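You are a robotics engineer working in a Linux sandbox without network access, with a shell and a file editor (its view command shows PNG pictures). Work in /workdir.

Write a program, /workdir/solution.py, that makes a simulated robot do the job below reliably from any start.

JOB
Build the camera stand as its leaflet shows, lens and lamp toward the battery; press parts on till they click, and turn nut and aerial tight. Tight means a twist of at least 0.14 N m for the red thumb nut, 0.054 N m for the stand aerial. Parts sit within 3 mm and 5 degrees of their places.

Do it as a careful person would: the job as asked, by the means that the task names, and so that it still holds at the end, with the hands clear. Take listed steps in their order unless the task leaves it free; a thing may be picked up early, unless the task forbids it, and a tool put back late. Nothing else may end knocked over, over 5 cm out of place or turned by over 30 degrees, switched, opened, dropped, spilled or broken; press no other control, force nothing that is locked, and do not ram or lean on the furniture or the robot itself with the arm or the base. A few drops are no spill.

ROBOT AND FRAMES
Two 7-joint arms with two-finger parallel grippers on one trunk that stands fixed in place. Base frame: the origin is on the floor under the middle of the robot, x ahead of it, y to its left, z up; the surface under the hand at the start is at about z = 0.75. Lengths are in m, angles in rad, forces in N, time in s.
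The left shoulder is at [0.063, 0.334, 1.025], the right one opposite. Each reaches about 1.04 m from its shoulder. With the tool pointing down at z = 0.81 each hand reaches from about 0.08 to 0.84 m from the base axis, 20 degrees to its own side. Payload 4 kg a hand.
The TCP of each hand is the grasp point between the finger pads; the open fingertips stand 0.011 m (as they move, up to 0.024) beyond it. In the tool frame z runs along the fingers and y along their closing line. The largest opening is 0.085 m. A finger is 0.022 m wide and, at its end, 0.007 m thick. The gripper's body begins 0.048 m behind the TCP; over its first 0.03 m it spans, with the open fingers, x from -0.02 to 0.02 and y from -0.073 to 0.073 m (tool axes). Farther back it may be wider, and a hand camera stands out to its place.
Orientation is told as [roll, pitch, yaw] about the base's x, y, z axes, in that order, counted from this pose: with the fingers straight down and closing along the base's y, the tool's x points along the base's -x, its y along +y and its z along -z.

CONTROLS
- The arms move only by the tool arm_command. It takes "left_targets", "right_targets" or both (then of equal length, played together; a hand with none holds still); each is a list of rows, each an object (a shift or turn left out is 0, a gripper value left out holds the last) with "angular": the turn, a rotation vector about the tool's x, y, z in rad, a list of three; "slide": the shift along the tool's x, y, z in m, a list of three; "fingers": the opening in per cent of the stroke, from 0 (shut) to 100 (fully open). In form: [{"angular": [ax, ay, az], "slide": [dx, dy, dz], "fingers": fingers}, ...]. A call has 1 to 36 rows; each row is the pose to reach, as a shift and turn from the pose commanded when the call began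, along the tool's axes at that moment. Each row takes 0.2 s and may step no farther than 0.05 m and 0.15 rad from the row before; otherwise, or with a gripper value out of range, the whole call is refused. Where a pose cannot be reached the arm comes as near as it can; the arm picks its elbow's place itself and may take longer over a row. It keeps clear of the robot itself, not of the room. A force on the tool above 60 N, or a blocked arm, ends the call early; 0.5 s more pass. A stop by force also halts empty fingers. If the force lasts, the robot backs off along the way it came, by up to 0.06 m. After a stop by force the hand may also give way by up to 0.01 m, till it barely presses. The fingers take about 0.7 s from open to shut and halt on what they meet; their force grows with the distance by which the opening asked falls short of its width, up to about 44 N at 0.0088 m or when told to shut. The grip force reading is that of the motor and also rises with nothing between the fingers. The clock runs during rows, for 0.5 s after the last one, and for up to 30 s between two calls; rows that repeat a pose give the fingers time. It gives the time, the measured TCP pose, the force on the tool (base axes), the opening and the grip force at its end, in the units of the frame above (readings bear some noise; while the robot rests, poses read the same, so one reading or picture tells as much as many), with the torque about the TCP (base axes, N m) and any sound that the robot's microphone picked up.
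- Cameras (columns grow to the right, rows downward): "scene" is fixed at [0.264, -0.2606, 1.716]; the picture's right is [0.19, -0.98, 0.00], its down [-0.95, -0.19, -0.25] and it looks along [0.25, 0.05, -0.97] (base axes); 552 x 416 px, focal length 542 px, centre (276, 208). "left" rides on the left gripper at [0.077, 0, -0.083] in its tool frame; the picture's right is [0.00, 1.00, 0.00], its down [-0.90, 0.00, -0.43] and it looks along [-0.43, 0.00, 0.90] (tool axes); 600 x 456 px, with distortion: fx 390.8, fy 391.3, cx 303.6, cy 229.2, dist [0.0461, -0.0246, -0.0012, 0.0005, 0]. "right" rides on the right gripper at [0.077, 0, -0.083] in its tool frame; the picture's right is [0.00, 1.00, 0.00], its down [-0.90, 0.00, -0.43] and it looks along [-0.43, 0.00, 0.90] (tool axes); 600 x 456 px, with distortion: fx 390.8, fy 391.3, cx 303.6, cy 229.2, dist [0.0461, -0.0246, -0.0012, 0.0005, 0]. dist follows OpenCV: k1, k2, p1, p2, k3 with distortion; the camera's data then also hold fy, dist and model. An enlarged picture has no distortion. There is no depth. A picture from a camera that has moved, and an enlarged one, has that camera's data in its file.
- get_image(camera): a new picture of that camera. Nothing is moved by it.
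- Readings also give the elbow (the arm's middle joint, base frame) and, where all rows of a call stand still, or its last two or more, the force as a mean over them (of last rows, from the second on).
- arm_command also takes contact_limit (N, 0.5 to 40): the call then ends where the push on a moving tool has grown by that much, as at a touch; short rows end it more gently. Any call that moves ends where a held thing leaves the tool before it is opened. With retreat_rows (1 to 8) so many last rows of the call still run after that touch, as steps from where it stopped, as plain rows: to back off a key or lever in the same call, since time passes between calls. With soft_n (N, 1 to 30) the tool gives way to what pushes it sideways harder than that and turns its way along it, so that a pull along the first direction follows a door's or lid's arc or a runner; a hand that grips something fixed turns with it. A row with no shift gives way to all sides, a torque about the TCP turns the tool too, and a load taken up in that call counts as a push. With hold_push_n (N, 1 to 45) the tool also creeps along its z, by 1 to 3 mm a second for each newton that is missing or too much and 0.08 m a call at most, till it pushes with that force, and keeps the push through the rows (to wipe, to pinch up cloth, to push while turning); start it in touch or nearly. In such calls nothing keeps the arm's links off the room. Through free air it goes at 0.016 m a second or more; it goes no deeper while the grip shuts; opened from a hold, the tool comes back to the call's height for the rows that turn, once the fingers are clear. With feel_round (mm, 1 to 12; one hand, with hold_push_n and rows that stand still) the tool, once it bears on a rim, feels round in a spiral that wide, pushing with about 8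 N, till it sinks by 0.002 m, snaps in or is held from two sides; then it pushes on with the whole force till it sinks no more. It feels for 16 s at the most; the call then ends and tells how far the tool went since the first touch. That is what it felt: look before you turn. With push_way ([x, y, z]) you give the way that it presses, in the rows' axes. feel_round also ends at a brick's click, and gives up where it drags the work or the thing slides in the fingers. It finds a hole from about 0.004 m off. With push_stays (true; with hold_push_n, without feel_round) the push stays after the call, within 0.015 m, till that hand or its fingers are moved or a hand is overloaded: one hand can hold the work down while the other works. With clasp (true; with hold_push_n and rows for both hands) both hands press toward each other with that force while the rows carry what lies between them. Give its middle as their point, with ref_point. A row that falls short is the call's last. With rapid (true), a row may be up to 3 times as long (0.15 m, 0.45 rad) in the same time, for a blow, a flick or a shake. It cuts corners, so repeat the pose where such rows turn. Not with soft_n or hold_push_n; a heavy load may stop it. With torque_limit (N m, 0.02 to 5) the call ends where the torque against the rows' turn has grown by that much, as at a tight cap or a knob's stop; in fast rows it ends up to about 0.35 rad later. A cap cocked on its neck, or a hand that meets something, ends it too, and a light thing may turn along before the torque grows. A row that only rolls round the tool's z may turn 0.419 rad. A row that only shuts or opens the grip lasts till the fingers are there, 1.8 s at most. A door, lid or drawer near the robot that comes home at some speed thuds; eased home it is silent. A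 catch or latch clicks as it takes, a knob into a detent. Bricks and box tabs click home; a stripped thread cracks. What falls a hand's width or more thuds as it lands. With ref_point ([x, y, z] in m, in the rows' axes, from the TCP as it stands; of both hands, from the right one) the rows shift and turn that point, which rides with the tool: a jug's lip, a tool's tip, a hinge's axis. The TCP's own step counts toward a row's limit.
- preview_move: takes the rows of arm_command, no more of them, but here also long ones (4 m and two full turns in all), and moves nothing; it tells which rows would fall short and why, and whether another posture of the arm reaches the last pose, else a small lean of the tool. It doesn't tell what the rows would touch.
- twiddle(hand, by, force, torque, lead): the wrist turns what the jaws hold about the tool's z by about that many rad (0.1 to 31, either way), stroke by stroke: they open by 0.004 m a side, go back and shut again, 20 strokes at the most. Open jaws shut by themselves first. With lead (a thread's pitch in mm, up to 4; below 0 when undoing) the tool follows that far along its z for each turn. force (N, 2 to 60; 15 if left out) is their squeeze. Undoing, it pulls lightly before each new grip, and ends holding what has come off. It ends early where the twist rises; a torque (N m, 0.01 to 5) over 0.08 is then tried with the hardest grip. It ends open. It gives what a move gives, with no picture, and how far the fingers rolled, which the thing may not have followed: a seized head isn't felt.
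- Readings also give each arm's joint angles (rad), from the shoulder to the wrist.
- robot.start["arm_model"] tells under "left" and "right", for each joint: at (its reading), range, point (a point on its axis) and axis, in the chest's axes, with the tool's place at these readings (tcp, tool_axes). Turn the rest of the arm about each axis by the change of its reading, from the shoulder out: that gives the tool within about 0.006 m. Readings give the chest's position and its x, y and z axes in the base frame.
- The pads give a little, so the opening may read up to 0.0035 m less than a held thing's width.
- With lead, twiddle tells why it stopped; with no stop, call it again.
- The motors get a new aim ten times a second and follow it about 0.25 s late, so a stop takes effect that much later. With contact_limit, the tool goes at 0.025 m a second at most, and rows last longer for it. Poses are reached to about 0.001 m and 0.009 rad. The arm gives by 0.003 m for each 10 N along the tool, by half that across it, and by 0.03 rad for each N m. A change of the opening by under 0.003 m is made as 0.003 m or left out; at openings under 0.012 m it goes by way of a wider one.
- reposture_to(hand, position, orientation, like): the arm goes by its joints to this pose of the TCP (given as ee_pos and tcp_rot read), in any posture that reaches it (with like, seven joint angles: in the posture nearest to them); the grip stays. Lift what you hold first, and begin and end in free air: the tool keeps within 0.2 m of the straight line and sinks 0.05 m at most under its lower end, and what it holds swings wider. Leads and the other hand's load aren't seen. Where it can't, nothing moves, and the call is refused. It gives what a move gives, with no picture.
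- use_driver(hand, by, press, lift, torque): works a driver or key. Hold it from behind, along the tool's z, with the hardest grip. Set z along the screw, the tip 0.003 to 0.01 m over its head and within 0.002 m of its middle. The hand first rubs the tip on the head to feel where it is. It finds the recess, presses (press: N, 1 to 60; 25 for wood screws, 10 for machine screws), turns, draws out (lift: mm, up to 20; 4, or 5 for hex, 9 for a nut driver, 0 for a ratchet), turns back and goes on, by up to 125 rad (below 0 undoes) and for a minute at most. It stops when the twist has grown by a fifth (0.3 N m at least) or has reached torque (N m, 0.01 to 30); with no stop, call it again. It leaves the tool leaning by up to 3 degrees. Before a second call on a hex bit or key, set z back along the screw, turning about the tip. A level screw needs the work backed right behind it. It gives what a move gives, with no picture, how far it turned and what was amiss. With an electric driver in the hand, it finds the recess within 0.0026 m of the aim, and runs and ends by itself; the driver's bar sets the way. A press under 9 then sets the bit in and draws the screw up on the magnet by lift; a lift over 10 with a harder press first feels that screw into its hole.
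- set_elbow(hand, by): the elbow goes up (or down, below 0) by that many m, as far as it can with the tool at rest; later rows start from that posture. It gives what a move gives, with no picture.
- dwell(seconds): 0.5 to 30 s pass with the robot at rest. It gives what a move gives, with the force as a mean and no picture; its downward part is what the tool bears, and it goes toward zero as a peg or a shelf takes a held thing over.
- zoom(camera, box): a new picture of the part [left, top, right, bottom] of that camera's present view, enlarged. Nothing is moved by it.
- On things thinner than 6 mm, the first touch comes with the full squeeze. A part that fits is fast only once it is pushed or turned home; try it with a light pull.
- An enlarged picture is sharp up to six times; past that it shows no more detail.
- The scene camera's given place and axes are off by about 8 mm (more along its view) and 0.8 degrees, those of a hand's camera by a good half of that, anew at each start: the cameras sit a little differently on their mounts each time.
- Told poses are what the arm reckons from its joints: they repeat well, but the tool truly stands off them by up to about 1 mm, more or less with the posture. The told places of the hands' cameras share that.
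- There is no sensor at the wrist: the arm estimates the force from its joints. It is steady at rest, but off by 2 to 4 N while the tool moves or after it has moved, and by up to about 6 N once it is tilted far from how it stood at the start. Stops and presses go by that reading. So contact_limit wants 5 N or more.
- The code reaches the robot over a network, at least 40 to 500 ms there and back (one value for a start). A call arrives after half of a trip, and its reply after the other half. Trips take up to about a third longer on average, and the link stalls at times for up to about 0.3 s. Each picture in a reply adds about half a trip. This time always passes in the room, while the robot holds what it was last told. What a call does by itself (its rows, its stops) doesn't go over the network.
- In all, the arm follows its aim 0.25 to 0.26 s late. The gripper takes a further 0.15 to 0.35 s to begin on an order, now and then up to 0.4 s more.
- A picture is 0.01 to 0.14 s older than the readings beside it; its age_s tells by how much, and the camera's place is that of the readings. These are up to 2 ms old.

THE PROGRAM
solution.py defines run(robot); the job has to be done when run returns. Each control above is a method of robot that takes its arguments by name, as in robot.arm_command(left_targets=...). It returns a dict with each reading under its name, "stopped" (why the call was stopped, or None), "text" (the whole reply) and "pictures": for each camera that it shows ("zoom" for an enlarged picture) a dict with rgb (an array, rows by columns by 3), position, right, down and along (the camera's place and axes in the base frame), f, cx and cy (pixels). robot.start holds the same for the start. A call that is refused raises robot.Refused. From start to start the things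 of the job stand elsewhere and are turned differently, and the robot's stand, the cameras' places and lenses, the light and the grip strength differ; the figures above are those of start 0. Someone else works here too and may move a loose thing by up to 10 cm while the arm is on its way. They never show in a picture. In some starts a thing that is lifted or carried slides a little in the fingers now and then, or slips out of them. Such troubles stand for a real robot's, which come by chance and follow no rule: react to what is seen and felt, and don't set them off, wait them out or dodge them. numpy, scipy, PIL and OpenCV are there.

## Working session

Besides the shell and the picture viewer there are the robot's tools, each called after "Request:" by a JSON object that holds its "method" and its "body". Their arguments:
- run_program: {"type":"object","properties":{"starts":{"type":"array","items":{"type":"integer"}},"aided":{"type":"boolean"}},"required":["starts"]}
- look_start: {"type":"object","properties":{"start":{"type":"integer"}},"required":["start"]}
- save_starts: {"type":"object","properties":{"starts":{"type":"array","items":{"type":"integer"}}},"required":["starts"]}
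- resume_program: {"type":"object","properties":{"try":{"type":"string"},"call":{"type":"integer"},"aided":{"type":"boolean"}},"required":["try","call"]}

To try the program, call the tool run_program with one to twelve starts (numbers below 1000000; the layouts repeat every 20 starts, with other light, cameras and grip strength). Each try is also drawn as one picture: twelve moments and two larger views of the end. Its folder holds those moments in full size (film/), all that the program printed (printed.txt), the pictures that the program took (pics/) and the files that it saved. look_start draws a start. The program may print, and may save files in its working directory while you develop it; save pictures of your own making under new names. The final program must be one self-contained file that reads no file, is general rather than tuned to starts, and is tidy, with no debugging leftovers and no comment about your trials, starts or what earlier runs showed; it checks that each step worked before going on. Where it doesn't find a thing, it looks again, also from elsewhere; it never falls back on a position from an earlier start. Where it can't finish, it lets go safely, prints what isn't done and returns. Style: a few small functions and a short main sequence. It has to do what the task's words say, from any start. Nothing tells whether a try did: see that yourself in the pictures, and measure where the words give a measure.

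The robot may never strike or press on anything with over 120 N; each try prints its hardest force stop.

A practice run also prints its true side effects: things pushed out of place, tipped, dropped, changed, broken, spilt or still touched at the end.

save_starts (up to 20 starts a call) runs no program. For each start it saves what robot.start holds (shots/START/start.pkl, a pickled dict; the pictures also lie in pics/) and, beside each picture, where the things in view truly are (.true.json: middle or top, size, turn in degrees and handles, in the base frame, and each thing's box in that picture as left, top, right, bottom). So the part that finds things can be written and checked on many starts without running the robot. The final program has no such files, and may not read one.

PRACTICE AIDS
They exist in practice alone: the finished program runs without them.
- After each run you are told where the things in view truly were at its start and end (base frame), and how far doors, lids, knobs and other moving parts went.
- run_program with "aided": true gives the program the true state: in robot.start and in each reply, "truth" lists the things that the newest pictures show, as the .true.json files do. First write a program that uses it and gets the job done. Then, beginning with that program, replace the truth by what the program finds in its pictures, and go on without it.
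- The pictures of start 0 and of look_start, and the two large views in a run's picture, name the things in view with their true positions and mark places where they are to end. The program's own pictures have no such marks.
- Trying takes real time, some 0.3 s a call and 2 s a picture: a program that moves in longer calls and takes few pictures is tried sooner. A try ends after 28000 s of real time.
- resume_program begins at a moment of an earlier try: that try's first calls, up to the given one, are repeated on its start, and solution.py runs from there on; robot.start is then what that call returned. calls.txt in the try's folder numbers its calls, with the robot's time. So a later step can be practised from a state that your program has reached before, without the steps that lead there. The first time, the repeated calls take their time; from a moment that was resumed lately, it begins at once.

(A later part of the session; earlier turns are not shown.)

```bash
cd /workdir && cat src/5_*.py src/6_*.py
```

```text
# ---------------------------------------------------------------- the arm

def turns_zyz(R):
    return np.arctan2(R[..., 1, 2], R[..., 0, 2]), np.arccos(np.clip(R[..., 2, 2], -1, 1)), \
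        np.arctan2(R[..., 2, 1], -R[..., 2, 0])


def joint_places(start, side):
    return 1000 * (np.array(start["arm_model"][side]["point"]) + start["chest position"])


class Reach:
    """The right arm's inverse kinematics, for a row of elbow places."""

    SWIVELS = np.radians(np.arange(-60, 61, 15))

    def __init__(self, start):
        model, joints = start["arm_model"]["right"], joint_places(start, "right")
        self.shoulder, self.limits = joints[1], np.array(model["range"])
        self.upper, self.fore = np.linalg.norm(joints[3] - joints[1]), np.linalg.norm(joints[5] - joints[3])
        self.hand = 1000 * np.linalg.norm(np.array(model["tcp"]) - model["point"][5])
        self.straight, self.wall = np.array(model["tool_axes"]).T, -600.0
        for axis, angle in list(zip(model["axis"], model["at"]))[::-1]:
            self.straight = pose(turn=-angle * np.array(axis))[:3, :3] @ self.straight

    def postures(self, tools):
        """Joint angles (poses x swivels x 7) and how much room each posture leaves (rad, below 0 if out of reach)."""
        line = tools[:, :3, 3] - self.hand * tools[:, :3, 2] - self.shoulder
        span, line = np.linalg.norm(line, axis=1)[:, None], unit(line)[:, None]
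        bend = np.arccos(np.clip((span ** 2 - self.upper ** 2 - self.fore ** 2) / (2 * self.upper * self.fore), -1, 1))
        rise = np.arctan2(self.fore * np.sin(bend), self.upper + self.fore * np.cos(bend))[..., None]
        up = unit([0, 0, 1] - line * line[..., 2:])
        out = np.cos(self.SWIVELS)[:, None] * up + np.sin(self.SWIVELS)[:, None] * np.cross(line, up)
        upper = np.cos(rise) * line + np.sin(rise) * out
        hinge = np.cross(out, line)
        fore = unit(span[..., None] * line - self.upper * upper)
        q1, q2, q3 = turns_zyz(np.stack([np.cross(hinge, upper), hinge, upper], -1))
        q5, q6, q7 = turns_zyz(np.stack([np.cross(hinge, fore), hinge, fore], -2)
                               @ (tools[:, None, :3, :3] @ self.straight.T))
        back = np.abs(q3) > 2
        q1, q2, q3 = np.where(back, wrap(q1 + np.pi), q1), np.where(back, -q2, q2), np.where(back, wrap(q3 + np.pi), q3)
        angles = np.stack([q1, q2, -q3, bend + 0 * q1, -q5, q6, -q7], -1)
        room = np.minimum(angles - self.limits[:, 0], self.limits[:, 1] - angles).min(-1)
        aside = self.shoulder[1] + np.minimum(span * line[..., 1], self.upper * upper[..., 1] - 50) - self.wall
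        room = np.minimum.reduce([room, q6 - 0.1, bend - 0.2 + 0 * q1, 2.2 - np.abs(q5), (aside - 55) / 150])
        return angles, np.minimum(room, 0.5) - 0.25 * self.SWIVELS ** 2

    def elbows(self, tools):
        """The y of the elbow (poses x swivels)."""
        angles = self.postures(tools)[0]
        return self.shoulder[1] + self.upper * np.sin(angles[..., 0]) * np.sin(angles[..., 1])

    def room(self, *stages):
        """The room left along each of several moves; every stage is a stack with one pose per move."""
        angles, rooms = zip(*[self.postures(np.array(stage)) for stage in stages])
        rolls = np.array(angles)[..., 6]
        return np.where(np.ptp(rolls, axis=0) < 2, np.min(rooms, axis=0), -1).max(1)

    def drawn_in(self, T):
        """The pose, drawn toward the shoulder if the arm would have to stretch out for it."""
        line = T[:3, 3] - self.hand * T[:3, 2] - self.shoulder
        most = np.sqrt(max((self.upper + self.fore - 12) ** 2 - line[2] ** 2, 0))
        return at(*unit(line[:2]) * min(0, most - np.linalg.norm(line[:2]))) @ T

    def posture(self, *tools):
        """The best joint angles for the first pose, given that the others are to follow."""
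        angles, rooms = self.postures(np.array(tools))
        return angles[0, rooms.min(0).argmax()]


def glide(A, B, spin=None, stride=45.0, twist=0.14):
    """Poses along the straight way from A to B, turning by `spin` (rad) about the upright."""
    spin = wrap(heading(B) - heading(A)) if spin is None else spin
    rest = turn_of(inv(A) @ pose(turn=(0, 0, -spin)) @ B)
    shift = B[:3, 3] - A[:3, 3]
    count = int(max(np.linalg.norm(shift) / stride, (abs(spin) + np.linalg.norm(rest)) / twist)) + 1
    path = []
    for share in np.arange(1, count + 1) / count:
        T = pose(turn=(0, 0, share * spin)) @ A @ pose(turn=share * rest)
        T[:3, 3] = A[:3, 3] + share * shift
        path.append(T)
    return path


def upright(T):
    """The tool pose T with the fingers turned straight down."""
    return pose(T[:3, 3], (0, 0, heading(T))) @ DOWN


class Trouble(Exception):
    """Something is not as it should be."""


class Arm:
    """One arm with its gripper and camera."""

    def __init__(self, robot, side, reach):
        self.robot, self.side, self.reach, self.reply, self.clicked = robot, side, reach, robot.start, False
        self.lens, self.shoulder = robot.start["pictures"][side], joint_places(robot.start, side)[1]

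    def reading(self, name):
        return np.array(self.reply[f"{self.side}_{name}"])

    @property
    def tool(self):
        turn = Rotation.from_euler("xyz", self.reading("tcp_rot")).as_rotvec()
        return pose(1000 * self.reading("ee_pos"), turn) @ DOWN

    @property
    def opening(self):
        return 1000 * float(self.reading("gripper_width"))

    def holds(self, width):
        return max(width - 6, 2) < self.opening < width + 3

    def call(self, control, **arguments):
        try:
            self.reply = getattr(self.robot, control)(**arguments)
        except self.robot.Refused as refusal:
            raise Trouble(f"{control} was refused ({refusal})") from None
        self.clicked |= "snap" in str(self.reply.get("heard"))
        return self.reply["stopped"]

    def rows(self, rows, **options):
        """Gives the reason if the rows were stopped. Fingers that have lost a thing get the time to shut."""
        stopped = self.call("arm_command", **{f"{self.side}_targets": rows}, **options)
        if "left the tool" in str(stopped):
            self.call("dwell", seconds=1)
        return stopped

    def elbow_rooms(self, path):
        """How near the wall the elbow is now, and how near it may come at each of the poses."""
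        elbow, tools = 1000 * self.reading("elbow")[1], np.array([self.tool, *path])
        places = self.reach.elbows(tools)
        places = places[:, np.abs(places[0] - elbow).argmin()]
        drift = np.array([gap(self.tool, T) for T in tools]) @ [0.2, 1.2]
        return elbow + places - places[0] - drift - self.reach.wall

    def follow(self, path, **options):
        """Runs through the poses, raising the elbow as it nears the wall. Gives the reason if it was stopped."""
        while path:
            if self.elbow_rooms(path[:3]).min() < 125:
                self.call("set_elbow", hand=self.side, by=0.15)
            room, *rooms = self.elbow_rooms(path[:18])
            if rooms[0] < min(85, room - 15):
                return "the elbow would come too near the wall"
            count = max(1, np.cumprod(np.array(rooms) > 120).sum())
            steps, path = inv(self.tool) @ np.array(glide(self.tool, path[0]) + path[1:count]), path[count:]
            stopped = self.rows([{"slide": (step[:3, 3] / 1000).tolist(), "angular": turn_of(step).tolist()}
                                 for step in steps], **options)
            if stopped:
                return stopped
        return None

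    def move(self, *path):
        """Goes through the poses in free air."""
        stopped = self.follow([T for A, B in zip([self.tool, *path], path) for T in glide(A, B)] + [path[-1]])
        if stopped:
            raise Trouble(f"the arm was stopped ({stopped})")

    def trim(self, T):
        """Takes out what is left of the offset from T, down to the arm's own step."""
        for _ in range(3):
            if np.abs(self.tool[:3, 3] - T[:3, 3]).max() > 0.6 or gap(self.tool, T)[1] > 0.55:
                self.move(T)

    def feel(self, T, stride=2.0, limit=7):
        """Goes slowly toward T, but only until it touches something."""
        return self.follow(glide(self.tool, T, stride=stride) + [T], contact_limit=limit)

    def push(self, force, lean=0.22, **options):
        """Pushes straight down. The aim leans toward the shoulder, since the arm gives outward under the load."""
        way = unit(np.r_[lean * unit(self.shoulder[:2] - self.tool[:2, 3]), -1])
        self.rows([{}] * 8, hold_push_n=force, push_way=(way @ self.tool[:3, :3]).tolist(), **options)

    def twiddle(self, by, lead, torque):
        """Turns what the fingers hold along its thread; gives the angle turned and the reason if it was stopped."""
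        stopped = self.call("twiddle", hand=self.side, by=by, lead=lead if by > 0 else -lead, torque=torque)
        return abs(self.reply["fingers rolled"]), stopped

    def rise(self, height):
        self.move(at(z=height) @ self.tool)

    def reposture(self, T, angles):
        orientation = Rotation.from_matrix((T @ DOWN)[:3, :3]).as_euler("xyz")
        self.call("reposture_to", hand=self.side, position=(T[:3, 3] / 1000).tolist(),
                  orientation=orientation.tolist(), like=angles.tolist())

    def open(self, opening):
        self.rows([{"fingers": float(np.clip(opening / 0.85, 0, 100))}])

    def picture(self):
        return View(self.robot.get_image(camera=self.side)["pictures"][self.side], self.opening)

    def close_up(self, points, margin=10.0):
        """An enlarged picture of the points with a margin (mm) round them."""
        seen = apply(inv(self.tool @ MOUNT @ View.correction), points)
        depth = np.maximum(seen[:, 2:], 30)
        pixels = [self.lens["cx"], self.lens["cy"]] + self.lens["f"] * seen[:, :2] / depth
        size = np.array(self.lens["rgb"].shape[1::-1])
        border = margin * self.lens["f"] / depth.mean()
        low = np.clip(pixels.min(0) - border, 0, size - 80)
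        high = np.clip(pixels.max(0) + border, low + 80, size)
        reply = self.robot.zoom(camera=self.side, box=[int(value) for value in (*low, *high)])
        return View(reply["pictures"]["zoom"], self.opening)


# ---------------------------------------------------------------- planning

@functools.lru_cache
def hand_points(opening):
    """Points all over the hand (tool frame), and which of them belong to the pads."""
    groups = []
    for width, depth, z0, z1, x, y in hand_boxes(opening):
        step = 7 if depth < 10 else 14
        axes = [np.linspace(low, high, int((high - low) / step) + 2) for low, high in
                ((x - width / 2, x + width / 2), (y - depth / 2, y + depth / 2), (z0, z1))]
        grid = np.stack(np.meshgrid(*axes, indexing="ij"), -1)
        skin = np.ones(grid.shape[:3], bool)
        skin[1:-1, 1:-1, 1:-1] = False
        groups.append(np.c_[grid[skin], np.full(skin.sum(), depth < 10)])
    points = np.vstack(groups)
    return points[:, :3], points[:, 3] > 0


class Ground:
    """A map of how high things stand on the table, grown by several margins, and the wall beside it."""

    MARGINS, PRICES = (0, 2.5, 5, 10, 20), np.array([100, 3, 1.5, 1, 0.5])

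    def __init__(self, clutter, wall, things, failed_aims, failed_grips):
        heights, self.wall, self.failed_aims, self.failed_grips = clutter.copy(), wall, failed_aims, failed_grips
        for name, T in things:
            for solid in SHAPES[name].solids:
                points = apply(T, solid.corners)
                heights = np.maximum(heights, footprint(points) * np.float32(points[:, 2].max() - TABLE))
        self.levels = np.array([cv2.dilate(heights + margin * (heights > 0), disc(margin)) for margin in self.MARGINS])

    def under(self, points):
        """How far each point lies under the map, for each margin."""
        row, column = cells(points)
        return self.levels[:, row, column] + np.float32(TABLE - points[..., 2])

    def price(self, poses, points):
        """What it costs to have the points at each of the poses: 0 with room to spare, 100 or more on a clash."""
        points = apply(np.array(poses), points)
        aside = points[..., 1].min(-1) - self.wall
        return self.PRICES @ (self.under(points).max(-1) > 0.5) + 100 * (aside < 5) + 3 * (aside < 30)

    def hand_price(self, tools, opening):
        """The same for the hand. Poses that are like one at which the arm did not arrive cost more."""
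        tools, (points, pads) = np.array(tools), hand_points(opening)
        prices = np.maximum(self.price(tools, points[~pads]), 0.6 * self.price(tools, points[pads]))
        for aim in self.failed_aims:
            prices += 5 * np.exp(-np.square((tools - aim) / [0.8, 0.8, 0.8, 200]).sum((1, 2)))
        return prices + 100 * (apply(tools, points)[..., 2] < TABLE + np.where(pads, 0.5, 5)).any(-1)

    def inward(self, T):
        """The pose, moved as far from the wall as an upright hand needs to turn."""
        return at(y=max(0, self.wall + 125 - T[1, 3])) @ T

    def spots(self, near, count=6):
        """Free places on the table where a part can be put down, the roomiest and nearest first."""
        spots = np.array([at(x, y, TABLE) for x in range(340, 660, 20) for y in range(-560, -60, 20)])
        places, found = spots[:, :2, 3], []
        prices = np.linalg.norm(places - near[:2], axis=1) / 200 + np.linalg.norm(places - [500, -300], axis=1) / 200
        for diameter in (40, 80, 130, 190):
            prices += self.price(spots, np.c_[ring(diameter, 40), np.full(40, diameter / 8)]) * 2 / diameter
        for _ in range(count):
            found.append(spots[prices.argmin()])
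            prices[np.linalg.norm(places - found[-1][:2, 3], axis=1) < 70] = np.inf
        return found


# At which turns of the hand (degrees) each part may be gripped, how high above its underside the fingertips are
# in a grip from above, and at what height a slanting or sideways grip aims.
ROUND, SQUARE = range(0, 360, 30), (0, 90, 180, 270)
GRIPS = {
    "battery": (SQUARE, 24, 24), "aerial": (ROUND, 26, 30), "column": (SQUARE, 56, 58), "bridge": (SQUARE, 2.5, 5),
    "nut": (ROUND, 3.5, 8), "camera": (SQUARE, 22, 26), "lamp": (SQUARE, 24, 28), "filter": (SQUARE, 44.5, 46),
    "microphone": (SQUARE, 42, 44),
}
LEANS = (0, 35, -35, 55, -55, 90, -90, 125, -125, 145, -145, 180)
# At these leans the hand camera would see nothing of a held part but its top.
END_ON = {"microphone": (35, 55)}

# The leaflet's steps in their order. Each part goes on a parent, at a pose in that one's frame, in one of some
# turns, and is held at one of some turns of the hand. It meets its seat `entry` mm above that pose, and slides on
# freely until `touch` mm are left.
Seat = collections.namedtuple("Seat", "parent pose turns holds entry touch")
SEATS = {
    "battery": Seat("foot", at(0, -36, 20), (0,), SQUARE, 16, 3),
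    "aerial": Seat("foot", at(58, -36, 20), ROUND, ROUND, 7.6, 3.2),
    "column": Seat("foot", at(0, 20, 20), (0,), SQUARE, 20, 1),
    "bridge": Seat("column", at(z=85), (0,), SQUARE, 24, 0),
    "nut": Seat("column", at(z=95), ROUND, ROUND, 14, 7.3),
    "camera": Seat("bridge", at(-58, 0, 10), (0,), (90, 270), 8.7, 2),
    "lamp": Seat("bridge", at(58, 0, 10), (0,), (90, 270), 15, 2),
    "filter": Seat("lamp", at(0, -14.6, 11.6), (0,), SQUARE, 40, 0),
    "microphone": Seat("camera", at(0, 0, 34), ROUND, SQUARE, 14, 1),
}
ORDER, BUILT = list(SEATS), {"foot": HERE}
for _name, _seat in SEATS.items():
    BUILT[_name] = BUILT[_seat.parent] @ _seat.pose
# The nut may leave the bridge some play. It then tips over the column's edge while the camera is alone on it.
TIPPED = at(-12, 20, 105) @ ry(-5.3) @ at(12, -20, -105)
# For a thread: its pitch (mm), the twist to ask for (N m) and the least turn (rad) in which it can run home.
THREADS = {"aerial": (0.75, 0.11, 12), "nut": (1.0, 0.35, 28)}
# For a part that clicks: the hardest push (N) to give it while it is still gripped.
CLICKS = {"battery": 34, "column": 34, "camera": 0, "lamp": 0, "microphone": 0}

BACK_OFF, REGRIP, IMPOSSIBLE = at(z=-65), 6, 50
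Grip = collections.namedtuple("Grip", "pose width opening price mounts")
Move = collections.namedtuple("Move", "price grip target final")


def suits(tools, tilt=0.15):
    """Whether the fingers close on a nearly level line and the hand leans no more than the table allows."""
    slant = np.degrees(np.arctan2(tools[..., 2, 0], -tools[..., 2, 2]))
    return (np.abs(tools[..., 2, 1]) < tilt) & (slant > -44) & (slant < 58)


def aims(name):
    """Places for the fingertips in a part's frame, each with a price and whether the part can be mounted from it."""
    turns, upright, sideways = GRIPS[name]
    for turn, lean in itertools.product(turns, [lean for lean in LEANS if lean not in END_ON.get(name, ())]):
        aim = at(z=sideways if lean else upright) @ rz(turn) @ ry(lean) @ DOWN
        yield aim @ at(z=10 if lean else 0), 0, turn in SEATS[name].holds
    for rest, turn in itertools.product(rests(name), SQUARE):
        length, width, height = np.ptp(corners(name, rz(-turn) @ rest), axis=0)
        ways = [(share, 0, 0) for share in (-0.36, -0.2, 0, 0.2, 0.36)] + [(0, 0, 35), (0, 0, -55)]
        for share, skew, lean in ways + [(0, -12, 0), (0, 12, 0)] * int(width > 2 * length):
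            aim = inv(rest) @ rz(turn + skew) @ at(share * min(length, 100), 0, max(height - 28, 0)) @ ry(lean) @ DOWN
            yield aim, 6 + 10 * abs(share) + abs(skew) / 3 + abs(lean) / 30, False


def grips(name):
    """The ways to hold a part, each with the tool's pose in the part's frame. None has the pads on a step."""
    for aim, price, mounts in aims(name):
        x, y, z = apply(inv(aim), SHAPES[name].samples[:, :3]).T
        held, near = [y[(np.abs(x) < 11 + margin) & (z < margin)] for margin in (-2.5, 3)]
        if not len(held) or np.ptp(near) > min(np.ptp(held) + 2, 65):
            continue
        tips, width = aim @ at(y=(near.min() + near.max()) / 2), np.ptp(near)
        lacks = [(1.5 + 11 * abs(T[2, 0]) - T[2, 3]) / -T[2, 2] for T in np.array(rests(name) + [HERE]) @ tips
                 if suits(T)]
        for spare, risk in ((18, 0), (7, 5)) if lacks else ():
            yield Grip(tips @ at(z=-max(0, *lacks) - fingertip(width)), width, round(width) + spare,
                       price + risk + 3 * (width < 6), mounts)


def reach_price(reach, *stages):
    room = reach.room(*stages)
    return np.where(room < 0.03, 100, 0) + 16 * (0.5 - room) ** 2


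def grip_prices(ground, reach, places, grip):
    """What it costs to have the open hand round a part at each of its places, and to come and go there."""
    tools, prices = np.array(places) @ grip.pose, np.full(len(places), np.inf)
    fitting = suits(tools, 0.65)
    if fitting.any():
        tools = tools[fitting]
        prices[fitting] = reach_price(reach, tools, tools @ BACK_OFF, at(z=90) @ tools) + np.max(
            [ground.hand_price(tools @ at(z=-back), grip.opening) for back in (0, 30, 65)], axis=0)
        prices[fitting] += 25 * np.maximum(np.abs(tools[:, 2, 1]) - 0.15, 0)
    prices[prices > IMPOSSIBLE] = np.inf
    return prices + grip.price / 2 + ground.failed_grips[grip.pose.tobytes()] ** 2


def mount_prices(ground, reach, name, seats, grip):
    """What it costs to mount a part from this grip in each of its seats. A thread needs room to turn."""
    upright, possible = grip.pose[2, 2] < -0.97, grip.mounts
    if name in THREADS and possible:
        sweep = [seats[0] @ rz(turn) @ grip.pose for turn in range(0, 180, 10)]
        possible = upright and ground.hand_price(sweep, round(grip.width) + 8).max() < IMPOSSIBLE
    return grip_prices(ground, reach, seats, grip) + 15 * (not upright) if possible else np.full(len(seats), np.inf)


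def stopovers(ground, name, near):
    """Poses in which a part can be left on the table between two grips, and a price for those that are unsteady."""
    poses = np.array([spot @ rz(yaw) @ rest for spot in ground.spots(near) for yaw in ROUND for rest in rests(name)])
    sizes = np.array([np.ptp(corners(name, rest), axis=0) for rest in rests(name)])
    prices = np.resize(5 * (sizes[:, :2].min(1) < 0.15 * sizes[:, 2]), len(poses))
    free = ground.price(at(z=1) @ poses, SHAPES[name].samples[::4, :3]) < 3
    return poses[free], prices[free]


def takings(ground, reach, name, source, mounted=False):
    """The grips by which a part can be taken where it is, and their prices."""
    priced = [(grip, (mount_prices(ground, reach, name, [source], grip) if mounted else
                      grip_prices(ground, reach, [source], grip))[0]) for grip in grips(name)]
    return [(grip, price) for grip, price in priced if price < np.inf]


def cheapest(source, starts, prices, targets, finals=0):
    """The cheapest move from one of the priced grips to one of the targets, or None. Long ways cost a little."""
    ways = [np.dot(gap(source, target), [1 / 400, 1 / 150]) for target in targets]
    moves = [Move(price + extra + way, grip, target, number < finals) for (grip, price), row in zip(starts, prices)
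             for number, (target, way, extra) in enumerate(zip(targets, ways, row)) if extra < np.inf]
    return min(moves, key=lambda move: move.price, default=None)


def move_aside(ground, reach, name, source, starts):
    """The cheapest move of a part to a free place."""
    stops, unsteady = stopovers(ground, name, middle(name, source))
    return cheapest(source, starts, [grip_prices(ground, reach, stops, grip) + unsteady for grip, _ in starts], stops)


def move_on(ground, reach, name, source, starts, seats):
    """The first of the cheapest row of moves that brings a part into one of its seats."""
    mounting = [mount_prices(ground, reach, name, seats, grip) for grip, _ in starts]
    direct = cheapest(source, starts, mounting, seats, len(seats))
    if not starts or (direct and direct.price < 2 * REGRIP):
        return direct
    ways = [grip for grip, _ in starts] + [grip for grip in grips(name) if grip.price == 0]
    stops, unsteady = stopovers(ground, name, middle(name, source))
    prices = mounting = np.array([mount_prices(ground, reach, name, seats, grip) for grip in ways])
    stopping = np.array([grip_prices(ground, reach, stops, grip) for grip in ways])
    for _ in range(5):
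        onward = (stopping + prices.min(1)[:, None])[len(starts):].min(0)
        prices = np.c_[mounting, stopping + REGRIP + unsteady + onward]
    return cheapest(source, starts, prices, [*seats, *stops], len(seats))
```

```bash
cd /workdir && cat src/7_*.py
```

```text
# ---------------------------------------------------------------- the workplace

OVERVIEW = at(400, -380, 1080) @ rz(25) @ DOWN
STATIONS = [at(x, y, 1080 - 1.5 * lean) @ rz(yaw) @ ry(lean) @ DOWN for x, y, yaw, lean in (
    (340, -470, 0, 0), (540, -470, 10, 0), (540, -470, 90, 0), (670, -440, 175, 20), (670, -160, 195, 20),
    (500, -100, 270, 0), (450, -330, 190, 0), (520, -200, 90, 0), (380, -150, 50, 0), (480, -270, 25, 0))]
TOWARD_ROBOT = rz(-88)
# The share of its contour that has to show for a thing to count as seen.
SEEN = 0.45


class Bench:
    """What is known about the table and the things on it, and the right arm's ways over them."""

    def __init__(self, robot):
        self.reach = Reach(robot.start)
        self.arm = Arm(robot, "right", self.reach)
        self.clutter, self.beyond, self.things, self.mounted = np.zeros(MAP, np.float32), True, {}, {}
        self.load = self.grip = self.seated = None
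        self.done, self.misses, self.tip, self.doubtful, self.calibrated = 0, 0, TIPPED, True, False
        self.inspected, self.fallen, self.mistaken = set(), {}, collections.defaultdict(list)
        self.failed_aims, self.failed_grips, self.cleared = [], collections.Counter(), collections.Counter()
        self.random = np.random.default_rng(0)
        self.mount("foot", HERE)

    def mount(self, name, T):
        """Counts a part to the stand from now on, at pose T in the foot's frame; or no longer, if T is None."""
        self.mounted = {part: place for part, place in {**self.mounted, name: T}.items() if place is not None}
        SHAPES["stand"] = Shape(*[piece.moved(place) for part, place in self.mounted.items()
                                  for piece in SHAPES[part].pieces], spacing=2)

    @property
    def lopsided(self):
        return "camera" in self.mounted and "lamp" not in self.mounted

    def frame(self, name):
        """The frame in which a mounted part's pose is kept."""
        return self.things["stand"] @ (self.tip if self.lopsided and name in ("bridge", "camera") else HERE)

    def place(self, name):
        if name == self.load:
            return self.arm.tool @ inv(self.grip.pose)
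        return self.frame(name) @ self.mounted[name] if name in self.mounted else self.things[name]

    def seat(self, name):
        return self.things["stand"] @ self.mounted[SEATS[name].parent] @ SEATS[name].pose

    def layout(self):
        """The poses of everything on the table, the stand's parts one by one."""
        names = [*self.things, *(self.mounted if self.things else ())]
        return {name: self.place(name) for name in names if name != "stand"}

    def ground(self, *without, built=()):
        """The map of the table without some things, and with the seats of the `built` parts already filled."""
        things = [(name, T) for name, T in self.layout().items() if name not in without]
        things += [(name, self.place("foot") @ BUILT[name]) for name in built]
        return Ground(self.clutter, self.reach.wall, things, self.failed_aims, self.failed_grips)

    def blockers(self, name, T):
        return blockers(name, T, {**self.layout(), **({self.load: self.place(self.load)} if self.load else {})})

    def dropped(self):
        return self.load is not None and not self.arm.holds(self.grip.width)

    def lose(self, name):
        """Notes that a part has to be looked for round the place where it was last."""
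        self.fallen[name] = middle(name, self.place(name))[:2]

    def load_points(self):
        return apply(inv(self.grip.pose), SHAPES[self.load].samples[::3, :3]) if self.load else np.zeros((0, 3))

    def travel(self, T):
        """Takes the hand and its load to T, over everything on the table and clear of the wall."""
        arm, ground, start = self.arm, self.ground(), self.arm.tool
        spin = wrap(heading(T) - heading(start))
        spin += 2 * np.pi * round((self.reach.posture(T)[6] - arm.reading("joint angles")[6] - spin) / 2 / np.pi)
        stations, way = [start, *map(ground.inward, (start, upright(start), upright(T), T)), T], [start]
        for A, B, turn in zip(stations, stations[1:], (0, 0, spin, 0, 0)):
            way += glide(A, B, turn, stride=30, twist=0.135) if max(*gap(A, B), abs(turn)) > 1 else []
        points = apply(np.array(way), np.r_[hand_points(round(arm.opening))[0], self.load_points()])
        lifts = np.maximum(ground.under(points)[-1].max(-1) + 20, 0)
        if np.linalg.norm(T[:2, 3] - start[:2, 3]) > 80:
            tops = [corners(name, place)[:, 2].max() for name, place in self.things.items()
                    if name != "stand" and not self.load]
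            lifts = np.maximum(lifts, max(tops, default=TABLE + 25) + 15 - points[..., 2].min(-1))
        heights = ndimage.maximum_filter1d(np.array(way)[:, 2, 3] + lifts, 5)
        way = [self.reach.drawn_in(at(z=height - A[2, 3]) @ A) for A, height in zip(way, heights)]
        try:
            arm.move(*way, *glide(way[-1], T, stride=14))
            if gap(arm.tool, T)[0] > 4 or gap(arm.tool, T)[1] > 2:
                raise Trouble("the arm fell short of its aim")
        except Trouble:
            self.failed_aims += [] if self.dropped() else [T]
            raise

    def outlook(self, name, T, views):
        """The best pose for a close look at a thing, from another side than in the views taken so far."""
        centre, size = middle(name, T), np.ptp(corners(name, T), axis=0).max()
        tools = np.array([at(*centre) @ rz(yaw) @ at(z=90 + 0.45 * size + extra) @ DOWN @ at(x=30)
                          for extra in (0, 70) for yaw in ROUND])
        sight = np.linspace(MOUNT[:3, 3], (-30, 0, 80 + 0.45 * size), 30)
        ground = self.ground(name)
        prices = ground.hand_price(tools, 85) + ground.price(tools, sight) / 20 + reach_price(self.reach, tools)
        prices += np.repeat([0, 3], len(ROUND)) - 0.3 * tools[:, :3, 0] @ self.arm.tool[:3, 0]
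        for view in views:
            prices += 1.5 * (1 + tools[:, :3, 0] @ view.tool[:3, 0]) ** 2
        return tools[prices.argmin()]

    def look_from(self, T):
        """Takes the hand to T, where empty fingers open out of the camera's way."""
        self.travel(T)
        if not self.load and self.arm.opening < 80:
            self.arm.open(85)

    def look_round(self, name, T, views):
        """One more close picture of a thing."""
        self.look_from(self.outlook(name, T, views))
        return views + [self.arm.close_up(corners(name, T), 15)]

    def match(self, view, name, T):
        """The pose near T in which a picture shows a resting thing, and the share of its contour found there."""
        seen, found = fit([view], SHAPES[name], T, reaches=COARSE, blockers=self.blockers(name, T))
        return seen, found * (gap(seen, T)[0] < 6)

    def glance(self, name, points=None):
        """Looks for a resting thing, or at some points near it, from where the hand is. Notes its pose if it shows."""
        view = self.arm.close_up(corners(name, self.place(name)) if points is None else points)
        if name == "camera" and self.lopsided:
            stand, home = self.things["stand"], self.mounted[name]
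            self.tip = max((TIPPED, HERE), key=lambda tip: self.match(view, name, stand @ tip @ home)[1])
        T, found = self.match(view, name, self.place(name))
        if found > SEEN and name == "foot":
            self.things["stand"] = T
        elif found > SEEN and name in self.mounted:
            T, slender = inv(self.frame(name)) @ T, SAME_AFTER.get(name, 360) <= 90
            self.mount(name, pose(T[:3, 3], turn_of(self.mounted[name])) if slender else T)
        elif found > SEEN:
            self.things[name] = T
        return found > SEEN

    def sight(self, name):
        """Makes sure that a thing is where it was, and gives its exact pose."""
        if name in self.mounted and name != "foot":
            self.glance("foot")
        if not self.glance(name):
            raise Trouble(f"the {name} is not where it was")
        return self.place(name)

    def inspect(self, name):
        """Looks at a loose part from near by, and from more sides until it is clear which way it lies."""
        T, views, fallen = self.things[name], [], name in self.fallen
        for count in (1, 2, 3):
            views = self.look_round(name, T, views)
            if count == 3 or not fallen:
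                seen, found, clear = attitude(views, name, T, ANYHOW if fallen else ON_TABLE, self.blockers(name, T))
                if found > SEEN and clear:
                    break
        if found < SEEN + 0.1 * fallen:
            self.mistaken[name].append(T)
            self.fallen.setdefault(name, T[:2, 3])
            raise Trouble(f"the {name} is not where it should be")
        self.things[name] = turned_like(name, seen, T)
        self.inspected.add(name)

    def calibrate(self, views):
        """Finds where the camera truly sits on the hand, by looking at the stand's foot from all round."""
        trials = []
        for _, guess in Survey(views).options("stand", {})[:4]:
            for View.correction in (HERE, at(7), at(-7), at(0, 7), at(0, -7)):
                trials.append((*fit(views, SHAPES["stand"], guess, reaches=(12,) + FROM_AFAR, calibrate=True),
                               View.correction))
        T, found, View.correction = max(trials, key=lambda trial: trial[1], default=(None, 0, HERE))
        if found < SEEN:
            raise Trouble("the stand's foot is not to be seen")
        close = []
        for _ in range(4):
            close = self.look_round("stand", T, close)
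        T, found = fit(close + views, SHAPES["stand"], T, calibrate=True)
        if fit(close, SHAPES["stand"], T)[1] < SEEN:
            raise Trouble("the stand's foot is not where it was")
        self.calibrated = True

    def check_seat(self, name, survey):
        """Counts a part to the stand if the survey shows it in its seat, and otherwise not."""
        home = self.mounted.get(name, self.mounted[SEATS[name].parent] @ SEATS[name].pose)
        self.mount(name, home)
        height = survey.seated(name, self.place(name), self.blockers(name, self.place(name)))
        self.mount(name, None if height is None else at(z=height) @ home)

    def locate(self, name, survey, last):
        """Notes where the survey shows a loose thing."""
        T = survey.find(name, self.things, last, self.mistaken[name], self.fallen.get(name))
        if T is not None:
            self.things[name] = turned_like(name, T, TOWARD_ROBOT if last is None else last)

    def survey(self):
        """Looks over the whole table and finds everything anew."""
        views = []
        for station in STATIONS:
            self.look_from(at(*self.random.uniform(-12, 12, 2)) @ station)
            views.append(self.arm.picture())
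        if not self.calibrated:
            rough = Survey(views)
            self.reach.wall, self.clutter = rough.right_edge(), rough.clutter({})
            self.calibrate(views)
        survey, last = Survey(views, [self.load_points()] if self.load else [], self.beyond), self.things
        stand = survey.find("stand", {}, last.get("stand"))
        if stand is None:
            raise Trouble("the stand is not to be seen")
        self.things = {"stand": stand}
        for name in ORDER[self.done:]:
            if name != self.load and SEATS[name].parent in self.mounted:
                self.check_seat(name, survey)
        loose = [name for name in RESTS if name not in ("stand", *self.mounted, self.load)]
        for name in [name for name in loose if name not in self.fallen]:
            self.locate(name, survey, last.get(name))
        for name in [name for name in loose if name in ORDER and name not in self.things]:
            self.fallen.setdefault(name, last.get(name, self.things.get("rack", stand))[:2, 3])
            self.locate(name, survey, last.get(name))
        self.clutter, self.beyond, self.reach.wall = survey.clutter(self.things), survey.beyond, survey.right_edge()
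        self.inspected, self.doubtful = set(), False
```

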